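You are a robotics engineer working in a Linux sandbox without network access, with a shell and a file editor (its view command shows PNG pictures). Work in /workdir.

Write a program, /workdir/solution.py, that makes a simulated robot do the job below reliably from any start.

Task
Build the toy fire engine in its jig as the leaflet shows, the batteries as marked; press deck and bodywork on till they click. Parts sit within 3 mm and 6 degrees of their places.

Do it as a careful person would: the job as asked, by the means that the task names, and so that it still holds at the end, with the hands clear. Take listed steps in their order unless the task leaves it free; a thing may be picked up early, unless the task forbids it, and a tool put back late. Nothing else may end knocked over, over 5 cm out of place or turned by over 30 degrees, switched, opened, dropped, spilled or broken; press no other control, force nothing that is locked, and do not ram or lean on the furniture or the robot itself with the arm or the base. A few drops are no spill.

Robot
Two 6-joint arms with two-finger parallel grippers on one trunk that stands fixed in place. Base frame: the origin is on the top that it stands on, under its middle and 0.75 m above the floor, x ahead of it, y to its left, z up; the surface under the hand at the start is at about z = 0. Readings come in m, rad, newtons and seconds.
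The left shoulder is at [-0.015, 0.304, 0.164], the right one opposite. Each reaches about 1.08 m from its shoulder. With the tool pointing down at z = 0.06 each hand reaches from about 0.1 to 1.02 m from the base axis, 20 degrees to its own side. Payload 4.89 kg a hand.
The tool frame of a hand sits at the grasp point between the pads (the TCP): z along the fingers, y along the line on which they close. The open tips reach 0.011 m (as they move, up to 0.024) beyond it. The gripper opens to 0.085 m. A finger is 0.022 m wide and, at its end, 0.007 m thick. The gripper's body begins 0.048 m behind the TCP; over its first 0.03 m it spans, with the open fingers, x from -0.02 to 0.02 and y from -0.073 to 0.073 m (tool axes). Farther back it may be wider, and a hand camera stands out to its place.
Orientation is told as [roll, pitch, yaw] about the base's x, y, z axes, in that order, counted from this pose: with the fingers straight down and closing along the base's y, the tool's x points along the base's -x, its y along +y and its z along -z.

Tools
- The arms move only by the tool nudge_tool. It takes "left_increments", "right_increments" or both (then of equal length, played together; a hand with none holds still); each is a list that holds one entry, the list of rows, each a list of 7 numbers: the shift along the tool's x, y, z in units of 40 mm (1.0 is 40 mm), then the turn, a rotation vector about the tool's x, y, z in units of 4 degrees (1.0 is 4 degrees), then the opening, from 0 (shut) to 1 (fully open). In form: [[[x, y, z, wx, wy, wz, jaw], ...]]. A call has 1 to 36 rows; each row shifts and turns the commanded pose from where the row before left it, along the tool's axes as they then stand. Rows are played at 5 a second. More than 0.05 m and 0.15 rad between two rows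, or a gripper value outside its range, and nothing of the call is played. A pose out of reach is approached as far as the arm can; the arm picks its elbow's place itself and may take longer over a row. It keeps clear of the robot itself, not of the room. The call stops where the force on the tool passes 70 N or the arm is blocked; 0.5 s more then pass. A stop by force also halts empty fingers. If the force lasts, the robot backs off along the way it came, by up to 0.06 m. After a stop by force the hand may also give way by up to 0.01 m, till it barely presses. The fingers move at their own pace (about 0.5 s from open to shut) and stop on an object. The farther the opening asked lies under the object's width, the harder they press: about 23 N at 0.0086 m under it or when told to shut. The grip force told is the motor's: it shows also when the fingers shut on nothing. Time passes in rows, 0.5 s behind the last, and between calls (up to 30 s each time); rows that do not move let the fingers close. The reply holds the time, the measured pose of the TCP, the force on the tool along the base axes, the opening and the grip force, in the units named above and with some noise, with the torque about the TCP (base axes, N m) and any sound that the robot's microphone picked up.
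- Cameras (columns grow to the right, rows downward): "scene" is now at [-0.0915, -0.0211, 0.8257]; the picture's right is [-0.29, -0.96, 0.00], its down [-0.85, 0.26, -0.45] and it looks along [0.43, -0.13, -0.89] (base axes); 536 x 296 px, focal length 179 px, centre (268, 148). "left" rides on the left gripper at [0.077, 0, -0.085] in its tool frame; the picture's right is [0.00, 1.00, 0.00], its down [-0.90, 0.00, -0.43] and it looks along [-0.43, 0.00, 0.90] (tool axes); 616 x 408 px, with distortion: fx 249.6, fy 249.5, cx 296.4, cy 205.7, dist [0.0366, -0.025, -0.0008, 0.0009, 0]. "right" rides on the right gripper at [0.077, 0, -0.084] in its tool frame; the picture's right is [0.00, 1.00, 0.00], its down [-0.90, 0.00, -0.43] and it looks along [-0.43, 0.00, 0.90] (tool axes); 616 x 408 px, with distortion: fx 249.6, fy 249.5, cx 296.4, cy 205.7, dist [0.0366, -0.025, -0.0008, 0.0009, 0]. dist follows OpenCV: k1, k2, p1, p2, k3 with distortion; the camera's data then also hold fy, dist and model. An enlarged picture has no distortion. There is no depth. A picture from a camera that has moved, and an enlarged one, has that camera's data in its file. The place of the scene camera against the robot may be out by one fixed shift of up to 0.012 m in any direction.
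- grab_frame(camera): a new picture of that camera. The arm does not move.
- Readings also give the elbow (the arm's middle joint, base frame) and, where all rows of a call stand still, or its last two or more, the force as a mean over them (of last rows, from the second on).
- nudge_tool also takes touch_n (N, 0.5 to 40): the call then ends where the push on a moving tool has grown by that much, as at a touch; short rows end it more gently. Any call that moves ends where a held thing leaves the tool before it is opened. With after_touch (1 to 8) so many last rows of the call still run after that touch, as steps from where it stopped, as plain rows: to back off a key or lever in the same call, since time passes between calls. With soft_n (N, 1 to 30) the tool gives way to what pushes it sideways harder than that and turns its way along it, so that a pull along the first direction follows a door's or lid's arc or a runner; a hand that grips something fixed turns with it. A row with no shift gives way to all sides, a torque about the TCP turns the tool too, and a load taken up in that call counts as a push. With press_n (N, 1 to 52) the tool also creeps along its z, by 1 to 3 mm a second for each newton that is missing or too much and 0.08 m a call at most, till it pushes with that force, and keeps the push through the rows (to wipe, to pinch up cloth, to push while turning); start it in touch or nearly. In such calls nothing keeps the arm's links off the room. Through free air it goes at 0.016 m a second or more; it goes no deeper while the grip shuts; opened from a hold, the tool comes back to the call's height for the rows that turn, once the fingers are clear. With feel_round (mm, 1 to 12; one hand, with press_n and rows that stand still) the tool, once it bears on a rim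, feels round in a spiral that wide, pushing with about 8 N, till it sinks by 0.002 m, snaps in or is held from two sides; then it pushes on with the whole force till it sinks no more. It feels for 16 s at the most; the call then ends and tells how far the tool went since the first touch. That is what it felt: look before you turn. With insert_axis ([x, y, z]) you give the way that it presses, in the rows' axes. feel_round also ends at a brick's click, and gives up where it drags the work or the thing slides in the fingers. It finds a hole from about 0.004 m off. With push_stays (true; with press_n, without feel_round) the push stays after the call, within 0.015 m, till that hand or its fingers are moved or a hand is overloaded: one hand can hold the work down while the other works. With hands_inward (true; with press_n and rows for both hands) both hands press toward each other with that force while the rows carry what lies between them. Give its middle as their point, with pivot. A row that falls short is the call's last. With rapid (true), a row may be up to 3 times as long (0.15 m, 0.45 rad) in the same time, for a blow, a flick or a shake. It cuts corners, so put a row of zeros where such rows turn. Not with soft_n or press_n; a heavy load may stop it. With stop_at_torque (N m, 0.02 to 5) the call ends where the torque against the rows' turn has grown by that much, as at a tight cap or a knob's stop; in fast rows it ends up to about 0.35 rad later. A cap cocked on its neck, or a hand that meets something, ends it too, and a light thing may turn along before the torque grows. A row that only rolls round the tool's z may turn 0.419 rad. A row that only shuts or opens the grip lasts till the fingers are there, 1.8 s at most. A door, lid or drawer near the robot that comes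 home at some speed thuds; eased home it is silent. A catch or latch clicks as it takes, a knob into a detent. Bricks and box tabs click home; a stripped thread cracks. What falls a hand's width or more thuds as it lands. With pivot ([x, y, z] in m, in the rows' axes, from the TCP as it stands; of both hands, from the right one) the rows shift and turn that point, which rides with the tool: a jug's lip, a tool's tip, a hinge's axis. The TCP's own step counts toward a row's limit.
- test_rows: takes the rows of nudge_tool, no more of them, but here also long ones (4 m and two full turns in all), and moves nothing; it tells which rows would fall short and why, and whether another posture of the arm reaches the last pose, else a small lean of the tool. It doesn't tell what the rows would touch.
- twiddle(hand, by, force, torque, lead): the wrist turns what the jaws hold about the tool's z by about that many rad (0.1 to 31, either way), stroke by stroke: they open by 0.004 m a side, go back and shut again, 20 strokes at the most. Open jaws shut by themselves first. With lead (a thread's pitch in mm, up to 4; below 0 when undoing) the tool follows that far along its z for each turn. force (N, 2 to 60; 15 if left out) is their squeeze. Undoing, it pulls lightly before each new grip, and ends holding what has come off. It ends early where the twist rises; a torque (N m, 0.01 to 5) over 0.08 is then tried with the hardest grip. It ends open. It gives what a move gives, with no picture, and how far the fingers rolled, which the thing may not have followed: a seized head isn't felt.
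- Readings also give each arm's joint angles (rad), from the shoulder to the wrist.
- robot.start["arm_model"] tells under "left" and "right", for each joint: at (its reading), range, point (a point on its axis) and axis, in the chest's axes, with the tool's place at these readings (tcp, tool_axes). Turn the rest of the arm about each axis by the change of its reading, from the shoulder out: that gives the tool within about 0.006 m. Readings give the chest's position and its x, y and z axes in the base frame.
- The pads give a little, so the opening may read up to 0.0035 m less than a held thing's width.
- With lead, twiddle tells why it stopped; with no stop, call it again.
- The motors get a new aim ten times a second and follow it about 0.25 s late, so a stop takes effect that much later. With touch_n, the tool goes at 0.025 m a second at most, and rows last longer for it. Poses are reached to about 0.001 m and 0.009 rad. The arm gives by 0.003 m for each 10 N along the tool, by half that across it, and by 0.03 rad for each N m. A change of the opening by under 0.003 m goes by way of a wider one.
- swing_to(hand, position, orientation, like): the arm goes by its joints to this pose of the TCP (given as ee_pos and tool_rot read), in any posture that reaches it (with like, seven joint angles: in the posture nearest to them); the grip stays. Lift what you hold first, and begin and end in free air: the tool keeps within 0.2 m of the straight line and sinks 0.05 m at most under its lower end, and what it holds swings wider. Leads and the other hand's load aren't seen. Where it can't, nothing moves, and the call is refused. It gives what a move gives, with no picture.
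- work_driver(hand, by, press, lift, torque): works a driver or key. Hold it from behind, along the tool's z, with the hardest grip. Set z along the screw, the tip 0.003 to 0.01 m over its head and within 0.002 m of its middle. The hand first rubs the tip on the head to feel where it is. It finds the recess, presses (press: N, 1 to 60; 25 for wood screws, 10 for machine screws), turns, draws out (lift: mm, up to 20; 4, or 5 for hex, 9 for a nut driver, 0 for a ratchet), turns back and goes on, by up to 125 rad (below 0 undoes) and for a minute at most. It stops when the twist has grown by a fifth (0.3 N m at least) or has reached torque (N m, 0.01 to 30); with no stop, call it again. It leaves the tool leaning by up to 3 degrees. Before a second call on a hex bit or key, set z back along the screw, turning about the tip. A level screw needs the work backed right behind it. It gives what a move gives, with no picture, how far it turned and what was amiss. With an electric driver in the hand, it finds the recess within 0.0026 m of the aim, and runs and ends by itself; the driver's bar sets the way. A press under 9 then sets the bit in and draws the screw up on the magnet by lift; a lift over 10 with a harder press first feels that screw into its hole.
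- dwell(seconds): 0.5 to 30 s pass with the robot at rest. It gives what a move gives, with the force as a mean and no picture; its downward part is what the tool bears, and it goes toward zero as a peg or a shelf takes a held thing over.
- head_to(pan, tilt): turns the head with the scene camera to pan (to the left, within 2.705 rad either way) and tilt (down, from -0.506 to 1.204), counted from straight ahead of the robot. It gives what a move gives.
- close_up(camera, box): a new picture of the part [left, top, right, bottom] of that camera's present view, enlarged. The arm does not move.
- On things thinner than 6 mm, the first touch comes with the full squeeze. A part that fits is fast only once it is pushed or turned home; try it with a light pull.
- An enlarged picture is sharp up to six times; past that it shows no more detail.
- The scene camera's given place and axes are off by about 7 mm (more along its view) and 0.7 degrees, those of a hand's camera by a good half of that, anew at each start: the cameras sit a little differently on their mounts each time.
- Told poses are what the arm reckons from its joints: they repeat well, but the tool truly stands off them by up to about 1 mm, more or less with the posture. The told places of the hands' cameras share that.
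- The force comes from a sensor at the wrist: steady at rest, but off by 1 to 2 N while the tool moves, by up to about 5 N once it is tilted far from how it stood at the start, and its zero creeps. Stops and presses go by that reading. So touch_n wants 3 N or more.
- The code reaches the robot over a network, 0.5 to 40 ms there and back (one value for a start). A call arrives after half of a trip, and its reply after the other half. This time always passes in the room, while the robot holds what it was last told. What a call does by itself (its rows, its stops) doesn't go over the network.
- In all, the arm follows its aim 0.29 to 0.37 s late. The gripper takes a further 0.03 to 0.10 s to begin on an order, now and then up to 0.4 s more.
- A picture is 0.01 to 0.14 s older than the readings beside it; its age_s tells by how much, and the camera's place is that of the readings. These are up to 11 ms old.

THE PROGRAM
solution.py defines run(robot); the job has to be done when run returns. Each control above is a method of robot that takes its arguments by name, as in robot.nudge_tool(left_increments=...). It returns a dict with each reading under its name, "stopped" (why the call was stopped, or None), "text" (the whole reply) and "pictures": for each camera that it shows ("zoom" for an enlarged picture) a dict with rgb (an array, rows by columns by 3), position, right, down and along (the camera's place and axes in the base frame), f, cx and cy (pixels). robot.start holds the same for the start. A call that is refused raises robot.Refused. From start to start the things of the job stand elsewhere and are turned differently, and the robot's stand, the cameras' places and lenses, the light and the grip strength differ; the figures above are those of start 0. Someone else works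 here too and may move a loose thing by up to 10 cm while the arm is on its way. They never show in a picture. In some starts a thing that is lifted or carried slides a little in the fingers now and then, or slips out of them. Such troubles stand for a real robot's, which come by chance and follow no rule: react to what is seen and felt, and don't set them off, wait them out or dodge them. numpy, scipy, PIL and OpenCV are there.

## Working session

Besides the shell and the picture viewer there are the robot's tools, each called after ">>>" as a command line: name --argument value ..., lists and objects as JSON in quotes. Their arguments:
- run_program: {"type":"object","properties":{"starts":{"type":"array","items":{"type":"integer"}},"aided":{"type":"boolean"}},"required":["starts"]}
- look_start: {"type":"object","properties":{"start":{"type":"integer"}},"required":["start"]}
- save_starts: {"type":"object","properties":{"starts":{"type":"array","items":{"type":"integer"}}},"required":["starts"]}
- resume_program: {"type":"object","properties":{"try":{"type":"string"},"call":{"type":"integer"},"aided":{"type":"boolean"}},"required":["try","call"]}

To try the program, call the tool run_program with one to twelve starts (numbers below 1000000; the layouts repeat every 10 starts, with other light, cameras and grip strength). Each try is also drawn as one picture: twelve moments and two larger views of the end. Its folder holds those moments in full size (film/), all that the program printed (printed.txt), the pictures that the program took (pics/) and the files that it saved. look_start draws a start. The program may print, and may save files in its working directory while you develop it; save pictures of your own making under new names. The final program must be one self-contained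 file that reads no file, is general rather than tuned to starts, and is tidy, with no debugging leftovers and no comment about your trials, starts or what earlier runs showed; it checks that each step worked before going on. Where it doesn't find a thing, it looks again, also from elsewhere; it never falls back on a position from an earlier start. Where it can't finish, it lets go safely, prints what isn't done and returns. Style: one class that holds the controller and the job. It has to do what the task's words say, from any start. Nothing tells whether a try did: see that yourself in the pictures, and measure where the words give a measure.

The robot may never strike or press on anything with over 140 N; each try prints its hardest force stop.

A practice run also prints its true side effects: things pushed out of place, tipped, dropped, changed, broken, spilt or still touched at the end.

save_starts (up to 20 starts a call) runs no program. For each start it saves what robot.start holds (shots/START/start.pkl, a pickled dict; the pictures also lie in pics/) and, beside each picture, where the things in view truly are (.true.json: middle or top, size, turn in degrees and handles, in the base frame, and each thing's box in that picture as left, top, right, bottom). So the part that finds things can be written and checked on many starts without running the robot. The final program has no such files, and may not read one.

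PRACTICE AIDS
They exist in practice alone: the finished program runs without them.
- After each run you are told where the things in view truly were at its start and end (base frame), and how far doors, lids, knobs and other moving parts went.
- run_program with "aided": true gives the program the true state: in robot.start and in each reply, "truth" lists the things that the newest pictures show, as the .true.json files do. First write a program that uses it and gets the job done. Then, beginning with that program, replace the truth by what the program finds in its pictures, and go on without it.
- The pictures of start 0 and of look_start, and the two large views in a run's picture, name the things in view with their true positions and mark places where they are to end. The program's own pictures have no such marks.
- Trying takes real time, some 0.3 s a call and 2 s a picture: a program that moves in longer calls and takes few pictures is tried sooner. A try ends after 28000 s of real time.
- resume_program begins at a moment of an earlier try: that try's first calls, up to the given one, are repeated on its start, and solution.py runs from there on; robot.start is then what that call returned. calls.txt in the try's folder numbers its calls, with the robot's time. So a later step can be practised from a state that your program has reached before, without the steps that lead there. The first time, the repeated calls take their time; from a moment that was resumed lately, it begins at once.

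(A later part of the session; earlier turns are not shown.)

```bash
cd /workdir && grep -n "DBG" -r src dev/*.py; wc -l src/*.py; cat dev/harness.py
```

```text
src/d_find.py:222:    if DBG: print([(round(s,2),np.round(middle_of(body,p)/MM).tolist()) for s,p in found])
dev/_all.py:712:    if DBG: print([(round(s,2),np.round(middle_of(body,p)/MM).tolist()) for s,p in found])
dev/f2.py:3:DBG=1
   154 src/a_geom.py
   144 src/b_parts.py
   192 src/c_vision.py
   288 src/d_find.py
   303 src/e_arm.py
   446 src/f_job.py
   336 src/g_do.py
  1863 total
# practice harness: logs calls, draws fits, keeps states for resume_program
import sys,pickle,time,os,traceback,glob as _glob
LOG=open('log.txt','w')
def log(*a): print(*a,file=LOG,flush=True)
def say(*a): log(*a); print(*a)
def r1(v,n=1): return np.round(np.asarray(v,float),n).tolist()
def ptxt(m): return f"({m[0,3]/MM:.1f},{m[1,3]/MM:.1f},{m[2,3]/MM:.1f} y{np.degrees(yaw_of(m)):.1f})"
NAME={id(v):k for k,v in SHAPES.items()}
CUR=Record(n=0,b=None,depth=0,truth=None,ref=None,drop=False,close=[]); RNG=np.random.default_rng()
def overlay(view,body,place,others,col):
    if not hasattr(view,'no'): return
    if getattr(view,'im',None) is None: view.im=(255*(view.rgb/255.)**.7).astype(np.uint8)
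    e=visible_edges(view,body,place,others,4)
    for a in np.round(project(view,moved(place,e.points))).astype(int): view.im[a[1],a[0]]=col
    cv2.imwrite(f'fit_{view.no:03d}.png',view.im[...,::-1])
_fit,_recognise=fit,recognise
def fit(views,body,place,spread,others=(),pivot=np.eye(4),*a,**k):
    new,q=_fit(views,body,place,spread,others,pivot,*a,**k)
    if not CUR.depth:
        ref=CUR.ref if CUR.ref is not None and id(body) in NAME else place
        d=inv(ref@pivot)@new@pivot
        log('   fit',*[getattr(v,'no','-') for v in views],NAME.get(id(body),'engine'),'d',r1(d[:3,3]/MM),r1(np.degrees(turn_of(d))),'q %.2f'%q)
        for v in views: overlay(v,body,new,others,(255,0,255) if id(body) in NAME else (0,255,255))
    return new,q
TN={'chassis':'chassis','wheel axle':'axle','drive gearbox':'gearbox','penlight battery':'battery','bench seat':'seat','hose reel':'reel','deck':'deck','cab':'cab','light bar':'lightbar','tank body':'tank','turntable':'turntable','ladder':'ladder'}
def truth(label,kind,place,axes=None):
    S=SHAPES[kind]; c=moved(place,(S.low+S.high)/2); T=[t for t in CUR.truth or [] if TN.get(t['name'])==kind]
    if T:
        t=min(T,key=lambda t:norm(t['centre']-c)); R=(place if axes is None else axes)[:3,:3]
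        log('   TRUE',label,kind,r1((t['centre']-c)@R/MM),'yaw',r1((t['yaw']-np.degrees(yaw_of(place))+90)%180-90),'tilt',t['tilt'])
def recognise(view,kind,place,others=(),*a,**k):
    CUR.depth+=1; new,q=_recognise(view,kind,place,others,*a,**k); CUR.depth-=1
    if CUR.b.verbose: log('   rec',getattr(view,'no','-'),kind,ptxt(place),'->',ptxt(new),'q %.2f'%q); overlay(view,SHAPES[kind],new,others,(255,0,255))
    return new,q
DROPPED=set()
class Dev(FireEngineBuilder):
    verbose=True; last_stop=None
    def __init__(s,robot): super().__init__(robot); CUR.b=s; s.t0=time.time()
    def call(s,name,**k):
        CUR.n+=1; r=super().call(name,**k); CUR.truth=r.get('truth') or CUR.truth; s.last_stop=r.get('stopped') or s.last_stop
        hand='left' if 'left_increments' in k else 'right' if 'right_increments' in k else k.get('camera') or k.get('hand') or s.active or 'right'
        extra=' | '.join(l for l in r['text'].split('\n') if l and not l.startswith(('t:','left_','right_','chest','head pan','left joints','right joints','The pictures','pictures','stops so far')))
        if 'leant' in extra or 'its limit' in extra or 'pop' in extra: print(CUR.n,extra[:90])
        if name=='test_rows':
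            if 'in reach' not in extra: log(CUR.n,name,extra[:300])
        elif name in('close_up','grab_frame'):
            log(CUR.n,name,hand); pickle.dump(dict(pic=list(r['pictures'].values())[0],mount=s.mount.get(hand),tool=s.tool(hand) if hand in SIDE else None,width=s.width(hand) if hand in SIDE else 0,hand=hand,truth=r.get('truth'),jig=s.jig,built=s.built,loose=s.loose,step=s.step.name,now={a:b for a,b in s.now.items() if a!='pictures'}),open(f'pic_{CUR.n:03d}.pkl','wb'))
        else:
            rows=k.get(hand+'_increments',[[]])[0]; opt={a:(r1(b,2) if a=='insert_axis' else b) for a,b in k.items() if 'increments' not in a}
            log(CUR.n,'t%.1f'%r['t'],name[:5],hand[0],len(rows),opt or '',ptxt(s.tool(hand)),'F',r1(r[hand+'_force']),'w%.1f'%s.width(hand),'g%.0f'%r[hand+'_grasp_force'],extra[:260].replace('the force on the tool changed by as much as was asked; the commanded pose now lies on the row\'s line, as far along as the tool got','TOUCH'))
        return r
    def close_up(s,*a,**k): v=super().close_up(*a,**k); v.no=CUR.n; return v
    def frame(s,*a,**k): v=super().frame(*a,**k); v.no=CUR.n; return v
    def identify(s,views,kind,*a,**k):
        s.verbose=False; f=super().identify(views,kind,*a,**k); s.verbose=True
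        log('  identify',kind,[ptxt(p) for p in f]); return f
    def calibrate(s,hand):
        new=hand not in s.mount; ok=super().calibrate(hand)
        if new: log('  calibrate',hand,ok,*((r1(s.mount[hand][:3,3]/MM),r1(np.degrees(turn_of(s.mount[hand])),2),ptxt(s.jig)) if ok else ()))
        return ok
    def set_in(s,plan,put):
        n=CUR.n; ok=super().set_in(plan,put); d=s.tool(s.active)[:3,3]-put[:3,3]; log('  SET',s.step.name,ok,r1(d/MM),'calls',CUR.n-n)
        if CUR.n-n>5: say('set_in',s.step.name,ok,n,CUR.n-n)
        return ok
    def relay(s,part):
        t=time.time(); f=fallen_over(part); r=super().relay(part)
        if f or not r: say('relay',part.kind,'fallen' if f else '',r,CUR.n)
        return r
    def pick(s,plan):
        log(f"  PICK {plan.part.kind} {plan.hand} cost {plan.cost:.1f} lean {np.degrees(np.arccos(min(1,-take_of(plan)[2,2]))):.0f} room {plan.room/MM:.1f} at {ptxt(plan.part.pose)} goal {ptxt(plan.goal)} tilt {np.degrees(norm(turn_of(plan.lie))):.0f} w {plan.width}")
        nb=len(plan.part.barred); ok=super().pick(plan)
        if not ok and len(plan.part.barred)>nb: say('pick failed',plan.part.kind,CUR.n)
        return ok
    def carry(s,plan):
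        key=(s.step.name,len(s.built)); CUR.drop=RNG.random()<DROP and key not in DROPPED; mine=CUR.drop
        if mine: DROPPED.add(key)
        s.last_stop=None; ok=super().carry(plan); CUR.drop=False
        if not ok and not mine: say('carry failed',plan.part.kind,CUR.n,str(s.last_stop)[-60:-20])
        return ok
    def line_up(s,plan):
        CUR.ref=held=s.tool(plan.hand)@inv(plan.hold); old=plan.hold; r=super().line_up(plan); CUR.ref=None
        d=old@inv(plan.hold)
        if norm(d-np.eye(4))>5e-4: say('slid',s.step.name,CUR.n,r1(d[:3,3]/MM),r1(np.degrees(turn_of(d))))
        truth('held',plan.part.kind,held,flat(yaw=yaw_of(plan.hold@np.eye(4))+yaw_of(held))); return r
    def look_at(s,hand,part):
        r=super().look_at(hand,part); truth('loose',part.kind,part.pose); return r
    def read_marks(s):
        r=super().read_marks(); log('  marks',r,s.plus_forward); return r
    def put_back(s,plan): say('put back',plan.part.kind,CUR.n); super().put_back(plan)
    def press(s,step,*a): n=s.not_fast(); r=super().press(step,*a); say('pressed',step.name,r,n,'->',s.not_fast(),CUR.n); return r
    def check(s,part):
        r=super().check(part); truth('seated',s.step.kind,s.seat_of(s.step) if r is None else s.jig@r)
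        if r is None: say('check failed',s.step.name,CUR.n)
        return r
    def search_for(s,kind,views,hints=()):
        n=CUR.n; known=s.things(); T=[t for t in CUR.truth or [] if TN.get(t['name'])==kind]; CUR.close=[]
        CUR.depth+=1; ok=super().search_for(kind,views,hints); CUR.depth-=1
        p=s.loose[-1].pose if ok else None; T=[t for t in CUR.truth or [] if TN.get(t['name'])==kind] or T
        pickle.dump(dict(kind=kind,views=[v.no for v in views],close=[v.no for v in CUR.close],known=[(NAME[id(b)],m) for b,m in known],fixed=s.fixed,truth=T,found=p,hints=hints),open(f'search_{n:03d}.pkl','wb'))
        if ok:
            c=middle_of(SHAPES[kind],p); t=min(T,key=lambda t:norm(t['centre']-c)) if T else None
            say('found',kind,n,ptxt(p),'up',r1(p[2,:3],2),*(('err',r1((t['centre']-c)/MM,0),'yaw',t['yaw'],'tilt',t['tilt']) if t else ()))
            for v in CUR.close: overlay(v,SHAPES[kind],p,s.things(s.loose[-1]),(255,0,255))
        else: say('NOT found',kind,n,[(t['centre'],t['tilt']) for t in T])
        return ok
    def look_round(s,*a): v=super().look_round(*a); CUR.close=CUR.close+v if CUR.depth else v; return v
    def survey(s): say('survey',CUR.n) if s.loose or len(s.built)>1 else 0; super().survey()
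    def play(s,hand,path,still=0,**k):
        if CUR.drop:
            CUR.drop=False; n=int(RNG.integers(2,len(path)+1)); tilt=pose(turn=RNG.normal(size=3)*(.04,.08,.04)*(n<len(path)-3))
            head=path[:n-1]+[path[n-1]@tilt]; head=line(s.aim[hand],head[0],.05,.14)+[q for a,c in zip(head,head[1:]) for q in line(a,c,.05,.14)]
            tail=[q@tilt for q in (path[n:n+2]+[path[min(n+1,len(path)-1)]]*3)[:3]]; rows=s.rows(hand,head+tail)
            for r in rows[-4:]: r[6]=min(1,(s.width(hand)+8)/JAW)
            for i in range(0,len(rows),36): s.call('nudge_tool',**{hand+'_increments':[rows[i:i+36]]})
            s.aim[hand]=s.tool(hand); say(f'DROP {s.step.name} {n}/{len(path)} call {CUR.n}'); return 'dropped'
        return super().play(hand,path,still,**k)
    def keep(s):
        d={k:v for k,v in vars(s).items() if k not in('robot','now')}
        pickle.dump(d,open(f'state_{CUR.n:03d}.pkl','wb'))
    def put_on(s,step):
        if step.name in s.built: return True
        log(f'== {step.name} (call {CUR.n}, t {s.now["t"]:.0f}, wall {time.time()-s.t0:.0f})'); s.keep()
        if STOP_AT==step.name: return False
        return super().put_on(step)
    def prepare(s):
        log(f'== prepare (call {CUR.n}, t {s.now["t"]:.0f}, wall {time.time()-s.t0:.0f})'); s.keep(); super().prepare()
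def run(robot):
    b=Dev(robot)
    try:
        if RESUME:
            vars(b).update(pickle.load(open(RESUME,'rb'))); b.t0=time.time(); CUR.n=int(RESUME[-7:-4]); b.step=[s for s in STEPS if s.name==b.step.name][0]
            exec(AFTER,dict(globals(),b=b))
        else: b.build()
    except Exception: log(traceback.format_exc()); print(traceback.format_exc()[-700:])
    say('calls',CUR.n,'t',b.now['t'],'wall %.0f'%(time.time()-b.t0))
```

```bash
cd /workdir && cat src/g_do.py
```

```text
    # ------------------------------------------------------------ handling

    def look_at(self, hand, part):
        """Measures a loose part and its near neighbours closely; tells whether it is where it was thought to be."""
        view = self.close_up(hand, moved(part.pose, SHAPES[part.kind].corners))
        place, quality = recognise(view, part.kind, part.pose, self.things(part), all_ways=not part.sure)
        if quality < .3:
            return False
        part.pose, part.sure = place, True
        for near in self.loose:
            if near is not part and share_in_sight(view, SHAPES[near.kind], near.pose) > .6:
                place, quality = recognise(view, near.kind, near.pose, self.things(near), 4 * MM, False)
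                near.pose = place if quality > .45 else near.pose
        return True

    def holds(self, plan):
        return abs(self.width(plan.hand) - plan.width) < 4.5 and self.now[plan.hand + '_grasp_force'] > 5

    def let_go(self, plan, height):
        self.set_jaw(plan.hand, plan.width + RELEASE)
        self.move(plan.hand, backed(self.aim[plan.hand], height), still=1)

    def grasp(self, plan):
        """Comes down on the part from above it and shuts the fingers; tells whether they hold it."""
        hand, take = plan.hand, take_of(plan)
        top = moved(plan.part.pose, SHAPES[plan.part.kind].corners)[:, 2].max()
        tips = moved(take, gripper(round(plan.opening)).corners)[:, 2].min()
        near = backed(take, plan.rise - .01)
        above = line(self.aim[hand], near) + line(near, backed(take, top + .01 - tips))
        if not self.reaches(hand, above + [take]):
            return False
        if self.play(hand, above) or self.move(hand, take, touch_n=4, still=1):
            self.bumps.append((under_tips(plan.opening), self.tool(hand)))
        else:
            self.set_jaw(hand, plan.width + 3)
            self.set_jaw(hand, plan.width - 10)
            if self.holds(plan):
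                off = inv(take) @ self.tool(hand)
                plan.hold, self.bumps = plan.hold @ pose(off[:3, 3] * (1, 0, 1), turn_of(off) * (0, 1, 0)), []
                return True
            self.set_jaw(hand, plan.opening)
        self.move(hand, near)
        return False

    def pick(self, plan):
        """Takes hold of the plan's part; False where that failed or has to be planned anew."""
        hand, part, expected = plan.hand, plan.part, take_of(plan)
        if not (self.calibrate(hand) and self.travel(hand, backed(expected, plan.rise), plan.opening)):
            part.barred.append((hand, expected))
            return False
        seen = self.look_at(hand, part)
        as_planned = seen and norm(turn_of(inv(expected) @ take_of(plan))) < .3 and self.pick_room(plan)
        if as_planned and self.grasp(plan):
            return True
        part.barred.append((hand, take_of(plan) if as_planned else expected))
        if not seen or len(part.barred) % 3 == 0:
            self.find_again(part)
        return False

    def lost(self, plan):
        """Tells whether the part has left the fingers, and then finds it again."""
        if self.holds(plan):
            return False
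        plan.part.pose = self.tool(plan.hand) @ inv(plan.hold)
        self.move(plan.hand, raised(self.aim[plan.hand], .04))
        self.find_again(plan.part)
        return True

    def carry(self, plan):
        """Takes the held part to above its goal; tells whether it is still in the hand there."""
        path = self.carry_path(plan, self.aim[plan.hand])
        if not (path and self.reaches(plan.hand, path + [plan.goal @ plan.hold])):
            plan.part.barred.append((plan.hand, take_of(plan)))
            self.let_go(plan, plan.rise)
            return False
        stopped = self.play(plan.hand, path, still=2)
        if self.lost(plan):
            return False
        if stopped:
            self.put_back(plan)
        return not stopped

    def set_down(self, plan, place):
        """Lowers the held part, which is above this pose, till it stands, and lets it go; False if it fell first."""
        self.move(plan.hand, raised(place @ plan.hold, -6 * MM), touch_n=4, step=.002)
        if self.lost(plan):
            return False
        self.let_go(plan, plan.rise)
        plan.part.pose = place
        return True

    def put_back(self, plan):
        """Returns the held part to where it was taken, to be gripped otherwise."""
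        hand, place = plan.hand, plan.part.pose @ plan.alike
        plan.part.barred.append((hand, take_of(plan)))
        start, goal = self.aim[hand], raised(place @ plan.hold, sag_of(plan.part.kind))
        a, b = raised(start, .04), raised(goal, .1)
        self.play(hand, self.carry_path(Record(**dict(vars(plan), goal=place, entry=0)), start)
                  or line(start, a) + swing(hand, a, b, .3) + line(b, goal))
        if not self.lost(plan):
            self.set_down(plan, place)

    def engine_in(self, view, others):
        """The jig's pose as this view shows it."""
        jig, quality = fit([view], joined(self.assembly(flat())), self.jig, (1.5 * MM, 1.5 * MM, .3 * MM, 0, 0, .005),
                           others)
        return jig if quality > .25 else self.jig

    def line_up(self, plan):
        """Measures the held part and the engine in one picture, and allows for it where the part has shifted or
        slid in the fingers; gives the tool's pose at which the part sits, or None where the picture is unclear."""
        body, tool, others = SHAPES[plan.part.kind], self.tool(plan.hand), self.assembly()
        held, sway, roll = tool @ inv(plan.hold), sway_of(plan.part.kind), .35 * (plan.part.kind == 'turntable')
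        pads = inv(held) @ flat(*moved(tool, (0, 0, (fingertip(plan.width) - PAD) * MM)), yaw_of(tool))
        view = self.close_up(plan.hand, np.concatenate([moved(place, body.corners) for place in (held, plan.goal)]))
        level, quality = fit([view], body, held, (1.5 * MM, .3 * MM, 0, 0, .01, 0), others, pads)
        starts = [search(view, body, held @ pads @ pose(turn=(0, pitch, 0)) @ inv(pads),
                         (0, 0, 12 * MM, 0, sway / 3, roll), others, pads) for pitch in {-.7 * sway, 0, .7 * sway}]
        spread = (.3 * MM, .3 * MM, 4 * MM, .005, sway / 8, .005 + roll / 8)
        slid, better = ranked([fit([view], body, start, spread, others, pads) for start in starts], [view], body,
                              others)[0]
        sunk = (middle_of(body, held) - middle_of(body, slid))[2]
        if better > max(quality + .06, .3) and misplaced(body, held, slid) > 2 * MM and sunk > -MM:
            held = slid
        elif quality > .25:
            held = between(held, level, np.clip(norm((level - held)[:3, 3]) / MM - .8, 0, 1))
        else:
            return None
        plan.hold = inv(held) @ tool
        return self.seat_of(self.step, self.engine_in(view, [(body, held)])) @ plan.hold

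    def push(self, hand, step, aim):
        """Pushes the step's part down to this pose of the tool, harder each time, till it clicks or, where it has
        no catch, is there; gives how far above that pose the tool ends. A part with a catch is crept up on, and
        spared hard pushes once it has clicked, since those undo the joint beneath it."""
        before = self.snaps
        self.move(hand, raised(aim, 6 * MM), touch_n=5, step=.002)
        for force in (3, 5, 7, 11, 17, 26) if step.click else (5, 10):
            self.move(hand, raised(aim, -(2 + force / 2) * MM), touch_n=force, step=.0005 if step.click else .002)
            proud = self.tool(hand)[2, 3] - aim[2, 3]
            if self.snaps > before:
                self.clicked.add(step.name)
                break
            if (force >= 7 and (step.name in self.clicked or abs(proud) > 3 * MM)) if step.click else proud < 2 * MM:
                break
        return proud

    def ease_on(self, hand, step, aim):
        """Like push, but ends short of the click: clicking in the grip, the ladder would tug the turntable off."""
        for force in (3, 6):
            self.move(hand, raised(aim, 2 * MM), touch_n=force, step=.001, still=1)
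        return self.tool(hand)[2, 3] - aim[2, 3] - MM

    def set_in(self, plan, put):
        """Lowers the held part into its place, with this pose of the tool; tells whether it went all the way."""
        hand, step, before = plan.hand, self.step, self.snaps
        lower = self.ease_on if step.kind == 'ladder' else self.push
        for shift in ((0, 0), (1.3, 0), (-1.3, 0), (0, 1.3), (0, -1.3)):
            aim = shifted(put, self.jig[:3, :2] @ shift * MM)
            self.move(hand, raised(aim, step.entry + 3 * MM), still=1, touch_n=6)
            if lower(hand, step, aim) < 2.5 * MM or self.snaps > before or not self.holds(plan):
                return True
            self.move(hand, raised(aim, step.entry + 5 * MM), touch_n=12)
        return False

    def not_fast(self):
        """How many of the joints that should have clicked by now have not, or have come apart again."""
        return sum(step.click for step in STEPS[:STEPS.index(self.step) + 1]) - self.snaps + self.pops

    def press(self, step, seat, top):
        """Presses with the fingertips on one top of a part; tells whether that is down at its full depth."""
        x, y, z, opening = top
        spots = [(grip.cost + .3 * norm(seat @ grip.hold - self.aim[hand]) + 2 * (hand != self.active), hand,
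                  seat @ grip.hold) for grip in grips(opening, z, (x,), (y,), (0, 90), 30) for hand in SIDE]
        for _, hand, spot in sorted(spots, key=lambda entry: entry[0]):
            if (arm_allows(hand, [spot], opening) and limbs_clear(hand, [spot], self.room(hand))
                    and shaft_gap(raised(spot, 3 * MM), opening, .04, self.room(hand)) > MM
                    and self.travel(hand, backed(spot, .05), opening)):
                self.move(hand, backed(spot, 15 * MM), touch_n=5)
                proud = self.push(hand, step, spot)
                self.move(hand, backed(spot, .05), still=1)
                return -3 * MM < proud < 1.5 * MM
        return False

    def check(self, part):
        """Measures from two sides how the step's part sits; gives its pose in the jig, or None where it seems amiss."""
        body, seat = SHAPES[part.kind], part.pose
        views = self.look_round(moved(seat, body.corners), 2)
        for view in views:
            view.camera = self.jig @ inv(self.engine_in(view, [(body, seat)])) @ view.camera
        spin = 0 if part.kind == 'axle' else .05
        found = [fit(views, body, start, (3 * MM, 3 * MM, 3 * MM, .05, spin, .05), self.assembly(),
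                     pose(middle_of(body, flat()))) for start in (seat, *rungs_off(part.kind, seat))]
        place, quality = ranked(found, views, body, self.assembly())[0]
        if quality < .27 or misplaced(body, seat, place) > 3.5 * MM:
            return None
        error = inv(seat) @ place
        return inv(self.jig) @ seat @ flat(*.7 * error[:2, 3], 0, .7 * yaw_of(error))

    def read_marks(self):
        """Reads which end of each battery bay bears the plus; tells whether that was clear."""
        chassis = self.jig @ self.built['chassis'].pose
        bays = moved(chassis, block(BAY_X - 28, BAY_X + 28, -26, 26, 0, 16) * MM)
        for hand, slant, turn in itertools.product(self.hands_for(bays[0]), (0, .25, -.25, .5), (0, 1.5, -1.5)):
            toward = np.arctan2(*(bays.mean(0) - base_of(hand))[1::-1])
            goal = viewpoint(bays.mean(0), .2, yaw_of(self.aim[hand]) + turn, slant, toward)
            if not (arm_allows(hand, [goal], JAW + 20) and self.calibrate(hand) and self.travel(hand, goal)):
                continue
            view = self.close_up(hand, bays, 15 * MM)
            place, _ = fit([view], SHAPES['chassis'], chassis, (2 * MM, 2 * MM, MM, 0, 0, .01), self.assembly()[:1])

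            def upright_bar(x, y):
                """How bright it is where a plus has its second bar."""
                pixels = project(view, moved(place, np.array([[(x, y - 3, FLOOR), (x, y + 3, FLOOR)]]) * MM))
                return sampled(view.tone, pixels)[..., 0].mean()

            lead = {name: upright_bar(BAY_X + MARK_X, y) - upright_bar(BAY_X - MARK_X, y)
                    for name, y in (('left battery', BAY_Y), ('right battery', -BAY_Y))}
            if min(map(abs, lead.values())) > .2:
                self.plus_forward = {name: value > 0 for name, value in lead.items()}
                return True
        return False

    # ------------------------------------------------------------ the job

    def relay(self, part):
        """Moves a part to a spot from which it can be put on; tells whether there was a way to try."""
        step = next(step for step in STEPS if step.kind == part.kind and step.name not in self.built)
        plan = self.relay_plan(part, step)
        if plan and self.pick(plan) and self.carry(plan):
            part.barred = []
            if self.set_down(plan, plan.goal) and plan.lie[2, 2] < .999:
                self.find_again(part)
        return plan is not None

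    def make_room(self, part):
        """Moves away a loose part that hems this one in; tells whether there was one to try."""
        outline = moved(part.pose, SHAPES[part.kind].outline)
        near = [(gap(outline, [(SHAPES[rest.kind], rest.pose)], .04), rest) for rest in self.loose if rest is not part]
        return any(self.relay(rest) for apart, rest in sorted(near, key=lambda entry: entry[0]) if apart < .02)

    def prepare(self):
        """Lays out anew, while the jig is empty, the parts that could not go straight to their places."""
        for step in {step.kind: step for step in STEPS[::-1]}.values():
            for _ in range(4):
                later = self.at_turn(step)
                if not any(self.relay(part) for part in self.lying(step.kind) if not later.direct_plan(part)):
                    break

    def fit_in(self, plan):
        """Takes a part to its place and leaves it there; tells whether it got so far."""
        if not (self.pick(plan) and self.carry(plan)):
            return False
        put = self.line_up(plan)
        if self.lost(plan):
            return False
        if put is None or not self.set_in(plan, put):
            self.put_back(plan)
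            return False
        self.let_go(plan, plan.entry + .035)
        return True

    def finish(self, part):
        """Makes sure that a part left at its place sits there and, where it should, has clicked home."""
        step = self.step
        part.pose = self.seat_of(step)
        place = self.check(part)
        seen = place is not None and (step.name in self.clicked or not step.click)
        heard = step.click and self.not_fast() <= 0
        if not (seen or heard or all(self.press(step, part.pose, top) for top in TOPS[step.kind])):
            self.find_again(part)
            return False
        self.forget(part)
        self.built[step.name] = Record(kind=step.kind, pose=self.seat_of(step, flat()) if place is None else place)
        self.secure()
        return True

    def put_on(self, step):
        """Does one step of the leaflet; tells whether it worked."""
        self.step, surveys = step, 0
        if step.kind == 'battery' and not self.plus_forward and not self.read_marks():
            return False
        for _ in range(14):
            fallen_in = [part for part in self.lying(step.kind) for alike, _ in ALIKE.get(step.kind, [(flat(), 0)])
                         if misplaced(SHAPES[step.kind], part.pose @ alike, self.seat_of(step)) < 4 * MM]
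            if fallen_in and self.finish(fallen_in[0]):
                return True
            parts = self.lying(step.kind)
            plan = min(filter(None, map(self.direct_plan, parts)), key=lambda plan: plan.cost, default=None)
            if plan:
                if self.fit_in(plan) and self.finish(plan.part):
                    return True
            elif not (any(map(self.relay, parts)) or any(map(self.make_room, parts))):
                surveys += 1
                if surveys > 2:
                    break
                self.survey()
        return False

    def secure(self):
        """While a joint is not fast, presses on each part with a catch in turn: only a push on the part itself
        clicks it home."""
        for step in [step for step in STEPS[::-1] if step.click and step.name in self.built] * 2:
            for top in TOPS[step.kind]:
                if self.not_fast() > 0:
                    self.press(step, self.jig @ self.built[step.name].pose, top)

    def withdraw(self):
        """Sets down what the hand at work may still hold, and takes it up and away from the engine."""
        hand = self.active
        if hand and self.width(hand) > 3 and self.now[hand + '_grasp_force'] > 5:
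            self.move(hand, raised(self.aim[hand], -self.aim[hand][2, 3]), step=.005, touch_n=4)
            self.set_jaw(hand, self.width(hand) + RELEASE)
            self.move(hand, backed(self.aim[hand], .08))
        if hand and not self.travel(hand, aside(hand, .35)):
            self.move(hand, raised(self.aim[hand], .1), touch_n=10)

    def build(self):
        try:
            if self.find_jig():
                self.survey()
                self.prepare()
                all(map(self.put_on, STEPS))
        except self.robot.Refused as refusal:
            print('The robot refused:', refusal)
        self.withdraw()
        left = [step.name for step in STEPS if step.name not in self.built]
        if left:
            print('Not put on:', ', '.join(left))
        else:
            print('Not all parts have clicked home.' if self.not_fast() > 0 else 'The fire engine is built.')


def run(robot):
    FireEngineBuilder(robot).build()
```

```bash
cd /workdir && sed -i '/^    if DBG: print/d' src/d_find.py && grep -n "DBG" src/*.py; awk 'length>120{print FILENAME": "FNR}' src/*.py; cat src/d_find.py
```

```text
src/f_job.py: 255


# ---------------------------------------------------------------- finding things on the mat

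# Tones against the mat's own: lit, in shade and in glare.
PALETTE = dict(
    mat=[(.15, 0, 0), (-.4, .01, 0), (-.8, .03, .01)],
    dark=[(-1.6, .22, .06), (-1.3, .34, .08), (-.8, .34, .08), (-.35, .34, .09)],
    pale=[(.2, .3, .09), (.65, .33, .07)],
    cream=[(.55, .37, -.06), (.1, .38, -.1)],
    brown=[(-.25, .7, -.15), (-.8, .7, -.12)],
    red=[(-.4, 1.9, .04), (.15, 1.1, .05), (-1, 1.5, .05)],
    orange=[(.1, 1.15, -.4), (-.35, 1.05, -.35), (.35, .85, -.2), (.5, .68, -.1)],
    yellow=[(.2, .55, -.52), (-.3, .5, -.5), (.5, .45, -.3)],
    green=[(-.45, -.9, -.1), (-.2, -.45, -.05), (-.9, -.5, -.05)],
    blue=[(-.4, -.45, .6), (0, -.15, .45), (-.9, -.1, .5), (.2, .05, .3)])

# For each kind, large ones first: the hues that it shows, the colour of its shape that shows them, and into how
# many headings a full turn is split when telling its front from its back.
LOOKS = dict(jig=('cream pale', CREAM, 2), tank=('red', RED, 2), deck=('pale', GREY, 2),
             chassis=('dark pale', DARK, 2), ladder=('pale', WHITE, 2), cab=('red', RED, 8),
             gearbox=('dark', GLOSS, 2), axle=('dark', BLACK, 1), battery=('green', GREEN, 2),
             turntable=('yellow', YELLOW, 12), reel=('orange', ORANGE, 1), lightbar=('blue', BLUE, 3),
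             seat=('dark', CLOTH, 10))

# The colours that may show as one hue.
TWINS = dict(dark=(DARK, BLACK, GLOSS, CLOTH), pale=(GREY, WHITE, STEEL, HOSE, CREAM, DARK, GLOSS))
REST = 5 * MM       # how high the batteries lie on their rests

CELL, BENCH_CORNER, BENCH_CELLS = 3 * MM, np.array([-.12, -1.35]), (290, 900)
BENCH = BENCH_CORNER + CELL * np.moveaxis(np.indices(BENCH_CELLS), 0, -1)


def silhouette(view, scene, colours=None):
    """1 where a scene of (shape, pose) shows in the picture, or shows these colours, and a little round it."""
    mask = np.zeros(view.size[::-1], np.uint8)
    solids = [(moved(place, np.concatenate([solid.corners, solid.edges.mean(1)])), solid.colour)
              for body, place in scene for solid in body.solids]
    for points, colour in sorted(solids, key=lambda solid: solid[0][:, 2].max()):
        points = points[moved(inv(view.camera), points)[:, 2] > .02]
        if len(points) > 2:
            cv2.fillConvexPoly(mask, cv2.convexHull(np.round(project(view, points)).astype(np.int32)),
                               int(colours is None or colour in colours))
    return cv2.dilate(mask, np.ones((5, 5)))


def hue_shares(view):
    """For each hue of the palette, a picture of how far each pixel has it; all zero where no mat is in sight."""
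    t = view.tone
    greenish = t[(t[..., 1] < -.2) & (t[..., 1] > -.6) & (t[..., 2] < 0)]
    if len(greenish) < .03 * t[..., 0].size:
        return {hue: np.zeros_like(t[..., 0]) for hue in PALETTE}
    t = t - np.median(greenish, 0)
    miss = {hue: np.min([(((t - shade) * (.35, 1, 1.6)).astype(np.float32) ** 2).sum(-1) for shade in shades], 0)
            for hue, shades in PALETTE.items()}
    least = np.min(list(miss.values()), 0)
    near = {hue: np.exp((least - value) / .015) for hue, value in miss.items()}
    seen = (1 - silhouette(view, view.hidden_by)) / sum(near.values())
    return {hue: share * seen for hue, share in near.items()}


def sorted_by_hues(view):
    view.shares = hue_shares(view)
    return view


def masked(view, scene):
    """The view without the hues of a scene of (shape, pose)."""
    rest = 1 - silhouette(view, scene)
    return Record(**dict(vars(view), shares={hue: share * rest for hue, share in view.shares.items()}))


def from_above(view, picture, height=0.):
    """A picture laid onto the bench's grid, true to scale for what lies at this height."""
    cells = np.array([(0, CELL, BENCH_CORNER[0]), (CELL, 0, BENCH_CORNER[1]), (0, 0, height), (0, 0, 1)])
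    lens = np.array([(view.f, 0, view.centre[0]), (0, view.f, view.centre[1]), (0, 0, 1)])
    return cv2.warpPerspective(picture.astype(np.float32), lens @ inv(view.camera)[:3] @ cells, BENCH_CELLS[::-1],
                               flags=cv2.INTER_LINEAR | cv2.WARP_INVERSE_MAP)


def footprint(scene):
    """The cells of the bench that a scene of (shape, pose) covers."""
    mask = np.zeros(BENCH_CELLS, np.uint8)
    for body, place in scene:
        for solid in body.solids:
            cells = (moved(place, solid.corners)[:, :2] - BENCH_CORNER)[:, ::-1] / CELL
            cv2.fillConvexPoly(mask, cv2.convexHull(np.round(cells).astype(np.int32)), 1)
    return mask > 0


def stencil(kind, place):
    """The kind's coloured outline from above, and a rim round it, on the bench's grid."""
    corners = [moved(place, solid.corners)[:, 1::-1] for solid in SHAPES[kind].solids
               if solid.colour == LOOKS[kind][1]]
    half = int(np.abs(np.concatenate(corners)).max() / CELL) + 6
    fine = np.zeros((4 * (2 * half + 1),) * 2, np.uint8)
    for points in corners:
        cv2.fillConvexPoly(fine, cv2.convexHull(np.round(4 * (points / CELL + half) + 1.5).astype(np.int32)), 1)
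    rim = cv2.dilate(fine, cv2.getStructuringElement(cv2.MORPH_ELLIPSE, (25, 25))) - fine
    masks = [cv2.resize(m.astype(np.float32), (2 * half + 1,) * 2, interpolation=cv2.INTER_AREA) for m in (fine, rim)]
    return [mask / mask.sum() for mask in masks]


def candidates(view, kind, known, zone, most=4):
    """(score, pose) within the zone where the hues suggest such a thing as it was laid out, the known ones aside."""
    body, hues, lie = SHAPES[kind], LOOKS[kind][0].split(), flat(z=REST * (kind == 'battery'))
    height = min(.7 * moved(lie, body.corners)[:, 2].max(), 7 * MM if kind == 'jig' else 1)
    new = 1 - silhouette(view, known)
    own = from_above(view, new * sum(view.shares[hue] for hue in hues), height)
    foreign = from_above(view, new * sum(share for hue, share in view.shares.items()
                                         if hue not in ('mat', 'cream', *hues)), height)
    left, top, width, depth = cv2.boundingRect(((own > .5) & zone).astype(np.uint8))
    if not width:
        return []
    crop = np.s_[max(top - 9, 0):top + depth + 9, max(left - 9, 0):left + width + 9]
    length = (body.high - body.low).max()
    count = int(np.clip(length / (7 * MM), 8, 36))
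    yaws = np.arange(count * (2 if kind == 'battery' else 1)) * PI / count
    scores = []
    for yaw in yaws:
        inside, rim = stencil(kind, flat(yaw=yaw) @ lie)
        scores.append(cv2.filter2D(own[crop], -1, inside, borderType=cv2.BORDER_CONSTANT)
                      - cv2.filter2D(.8 * own[crop] + .4 * foreign[crop], -1, rim, borderType=cv2.BORDER_CONSTANT))
    best, heading, points, found = np.max(scores, 0) * zone[crop], yaws[np.argmax(scores, 0)], BENCH[crop], []
    while len(found) < most and best.max() > .2:
        at = np.unravel_index(best.argmax(), best.shape)
        found.append((float(best[at]), flat(*points[at], 0, heading[at]) @ lie))
        best[norm(points - points[at], axis=-1) < .45 * length] = 0
    return found


def ranked(found, views, body, others):
    """Several (pose, quality) of a thing, first the one that accounts for the most edges in the pictures; in
    doubt, an upright one."""
    def evidence(place, quality):
        amount = sum(visible_edges(view, body, place, others).weight.sum() for view in views)
        return quality + max(quality - .3, 0) * amount * (1.2 if place[2, 2] > .8 else 1)

    return sorted(found, key=lambda entry: -evidence(*entry))


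def rungs_off(kind, place):
    """The poses that look nearly the same as this one."""
    return [place @ flat(x * MM) for x in (-26, -13, 13, 26) if kind == 'ladder']


def recognise(view, kind, place, others=(), shift=12 * MM, all_ways=True):
    """The pose near place at which a thing at rest fits the picture best, and how well (0 to 1)."""
    body, ways = SHAPES[kind], LOOKS[kind][2]
    turn = 0 if kind == 'reel' else min(PI / ways if ways > 2 else 1, .012 / (body.high - body.low).max() + .03)
    sway = .05 if kind == 'axle' else 0

    def refined(start, shift):
        upright = inv(start) @ flat(*start[:3, 3], yaw_of(start))
        start = search(view, body, start, (shift, shift, 0, 0, 0, turn * bool(shift)), others, upright)
        return fit([view], body, start, (5 * MM, 5 * MM, (2 if sway else .4) * MM, sway, 0, turn), others, upright)

    found = [refined(flat(*place[:3, 3], 2 * PI * way / ways) @ shifted(place, -place[:3, 3]), shift)
             for way in range(ways if all_ways else 1)]
    found += [refined(start, 0) for near, _ in found for start in rungs_off(kind, near)]
    return ranked(found, [view], body, others)[0]


def relief(scene):
    """For each cell of the bench, how high a scene of (shape, pose) stands there."""
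    heights = np.zeros(BENCH_CELLS, np.float32)
    solids = [moved(place, solid.corners) for body, place in scene for solid in body.solids]
    for points in sorted(solids, key=lambda points: points[:, 2].max()):
        cells = (points[:, :2] - BENCH_CORNER)[:, ::-1] / CELL
        cv2.fillConvexPoly(heights, cv2.convexHull(np.round(cells).astype(np.int32)), points[:, 2].max())
    return cv2.erode(heights, np.ones((3, 3)))


def sampled(picture, at):
    return cv2.remap(picture, at.astype(np.float32), None, cv2.INTER_LINEAR)


def at_cells(grid, points):
    return sampled(grid, (points[..., :2] - BENCH_CORNER)[..., ::-1] / CELL)


def locate(views, kind, known, zone, swarm=500):
    """Poses, one at most for each way up, at which a part that has fallen onto the bench or onto the known things
    would account for the hues that these do not. The thin rims of a reel on its side blur into its hose."""
    if not (views and zone.any()):
        return []
    body, (hues, colour, _) = SHAPES[kind], LOOKS[kind]
    hues = dict(orange=1, brown=1, cream=.5, pale=.5) if kind == 'reel' else dict.fromkeys(hues.split(), 1)
    seen = [sum(view.shares.values()).astype(np.float32) for view in views]
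    votes = [sum(weight * view.shares[hue] * (2 - silhouette(view, known, TWINS.get(hue, (colour,))))
                 for hue, weight in hues.items()).astype(np.float32) - whole for view, whole in zip(views, seen)]
    rng, heights, middle = np.random.default_rng(0), relief(known), middle_of(body, flat())
    coloured = along_edges(np.concatenate([s.edges for s in body.solids if s.colour == colour]), 2 * MM)
    points = np.concatenate([rng.choice(coloured, 120), rng.choice(body.outline, 60)]) - middle

    def rest(points, xy):
        """The points let down onto the relief, and how high their origin then lies."""
        points = points + np.pad(xy, ((0, 0), (0, 1)))[:, None]
        z = (at_cells(heights, points) - points[..., 2]).max(1)
        return points + z[:, None, None] * (0, 0, 1), z

    def agreement(points):
        at = [project(view, points) for view in views]
        return sum(map(sampled, votes, at)) / np.maximum(sum(map(sampled, seen, at)), 2)

    above = np.dstack([BENCH, heights + (body.high - body.low).min() / 2])
    odds = np.clip(cv2.blur(agreement(above), (3, 3)), 0, 1)[zone] ** 6 + 1e-12
    size, inside, found = norm(body.high - body.low), zone.astype(np.float32), []
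    for way in WAYS_UP:
        xy = rng.choice(BENCH[zone], swarm, p=odds / odds.sum())
        turns = Rotation.from_euler('z', rng.uniform(0, 2 * PI, (swarm, 1))) * Rotation.from_matrix(way[:3, :3])
        for noise in np.geomspace(1, .08, 14):
            placed, z = rest(points @ turns.as_matrix().transpose(0, 2, 1), xy)
            score = agreement(placed[:, :120]).mean(1) - z + 2 * (at_cells(inside, xy[:, None])[:, 0] - 1)
            best = np.argsort(-score)[:swarm // 10]
            result = score[best[0]], pose((*xy[best[0]], z[best[0]]), turns[best[0]].as_rotvec()) @ pose(-middle)
            steps = rng.normal(size=(swarm, 5)) * noise * rng.random((swarm, 1))
            steps[:len(best)] = 0
            xy = xy[np.tile(best, 10)] + steps[:, :2] * size / 6
            turns = Rotation.from_rotvec(steps[:, 2:] * (.25, .25, .4)) * turns[np.tile(best, 10)]
        found.append(result)
    return [place for score, place in found if score > .1]


def settle(views, kind, place, others, pixels):
    """The pose near place at which a part fits the pictures best, free to lie at any tilt; and how well."""
    body = SHAPES[kind]
    turn = min(.015 / norm(body.high - body.low), .3)
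    return fit(views, body, place, (6 * MM, 6 * MM, 6 * MM, .15, turn, turn), others, pose(middle_of(body, flat())),
               pixels)


def best_fit(views, kind, guesses, others):
    """The best fit to the pictures, and its quality, among these poses and the same ones turned round or over."""
    body, ways = SHAPES[kind], LOOKS[kind][2]
    bulk, spins = flat(z=body.solids[0].corners[:, 2].mean()), 12 if kind == 'turntable' else 4

    def best_of(starts, *pixels):
        return ranked([settle(views, kind, start, others, pixels) for start in starts], views, body, others)

    found = best_of([pose(middle) @ flat(yaw=2 * PI * way / ways) @ pose(-middle) @ place for place in guesses
                     for middle in [middle_of(body, place)] for way in range(ways)], 3, 1.5)
    found = best_of([place for place, _ in found[:4]], 1, .5)
    found = best_of([found[0][0] @ bulk @ way @ flat(yaw=2 * PI * spin / spins) @ inv(bulk) for way in WAYS_UP
                     for spin in range(spins)], 1.5, .7)
    return best_of([start for place, _ in found[:4] for start in (place, *rungs_off(kind, place))], 1, .5, .25)[0]


def smoothed(cells, how, size):
    return cv2.morphologyEx(cells.astype(np.uint8), how, np.ones((size, size))) > 0


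def mat_in(views):
    """The cells of the bench that these pictures show to be mat, be it bare or with something on it."""
    bare = sum(from_above(view, view.shares['mat']) > .5 for view in views) + np.zeros(BENCH_CELLS)
    return smoothed(smoothed(bare > 0, cv2.MORPH_OPEN, 5), cv2.MORPH_CLOSE, 61)


def fixtures(views, known, zone):
    """What stands on the bench besides the known things, as one shape; and the cells that are free of it."""
    bare, vacant, brown, cream, filled = np.zeros((5, *BENCH_CELLS), bool)
    for view in views:
        mine = silhouette(view, known)
        bare |= from_above(view, view.shares['mat']) > .5
        vacant |= from_above(view, np.maximum(view.shares['mat'], mine)) > .5
        brown |= from_above(view, view.shares['brown']) > .5
        cream |= from_above(view, view.shares['cream'] * (1 - silhouette(view, known, (CREAM, YELLOW, HOSE)))) > .5
        filled |= from_above(view, sum(view.shares.values()) * (1 - mine)) > .5
    rests = smoothed(smoothed(cream & ~bare, cv2.MORPH_CLOSE, 9), cv2.MORPH_OPEN, 7)
    vacant &= ~rests
    solids, x, y = [], BENCH[:, 0, 0] / MM, BENCH[0, :, 1] / MM
    behind = np.zeros(BENCH_CELLS, bool)
    for column in range(0, BENCH_CELLS[1], 6):
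        strip = np.s_[column:column + 6]
        blocked = np.convolve(vacant[:, strip].mean(1) < .7, np.ones(15))[14:] > 14
        row = np.argmax((blocked & (x > 500)) | (x > 690))
        behind[row - 2:, strip] = True
        lean = 0 if brown[row:row + 8, strip].mean() > .3 else 60
        solids.append(block(x[row], 800, y[column], y[column] + 18, 0, 270 if lean else 160, (lean, 0, 0, 0),
                            269 if lean else 0))
    things = smoothed((filled | rests) & ~vacant & ~behind & zone, cv2.MORPH_OPEN, 4)
    count, labels = cv2.connectedComponents(things.astype(np.uint8))
    for label in range(1, count):
        outline = cv2.convexHull(np.float32(BENCH[labels == label] / MM))[:, 0]
        top = 7.8 if rests[labels == label].mean() > .4 else 45
        solids.append(np.array([(*corner, z) for corner in outline for z in (0, top)], float))
    return shape((GREY, solids)), smoothed(vacant, cv2.MORPH_CLOSE, 4)
```

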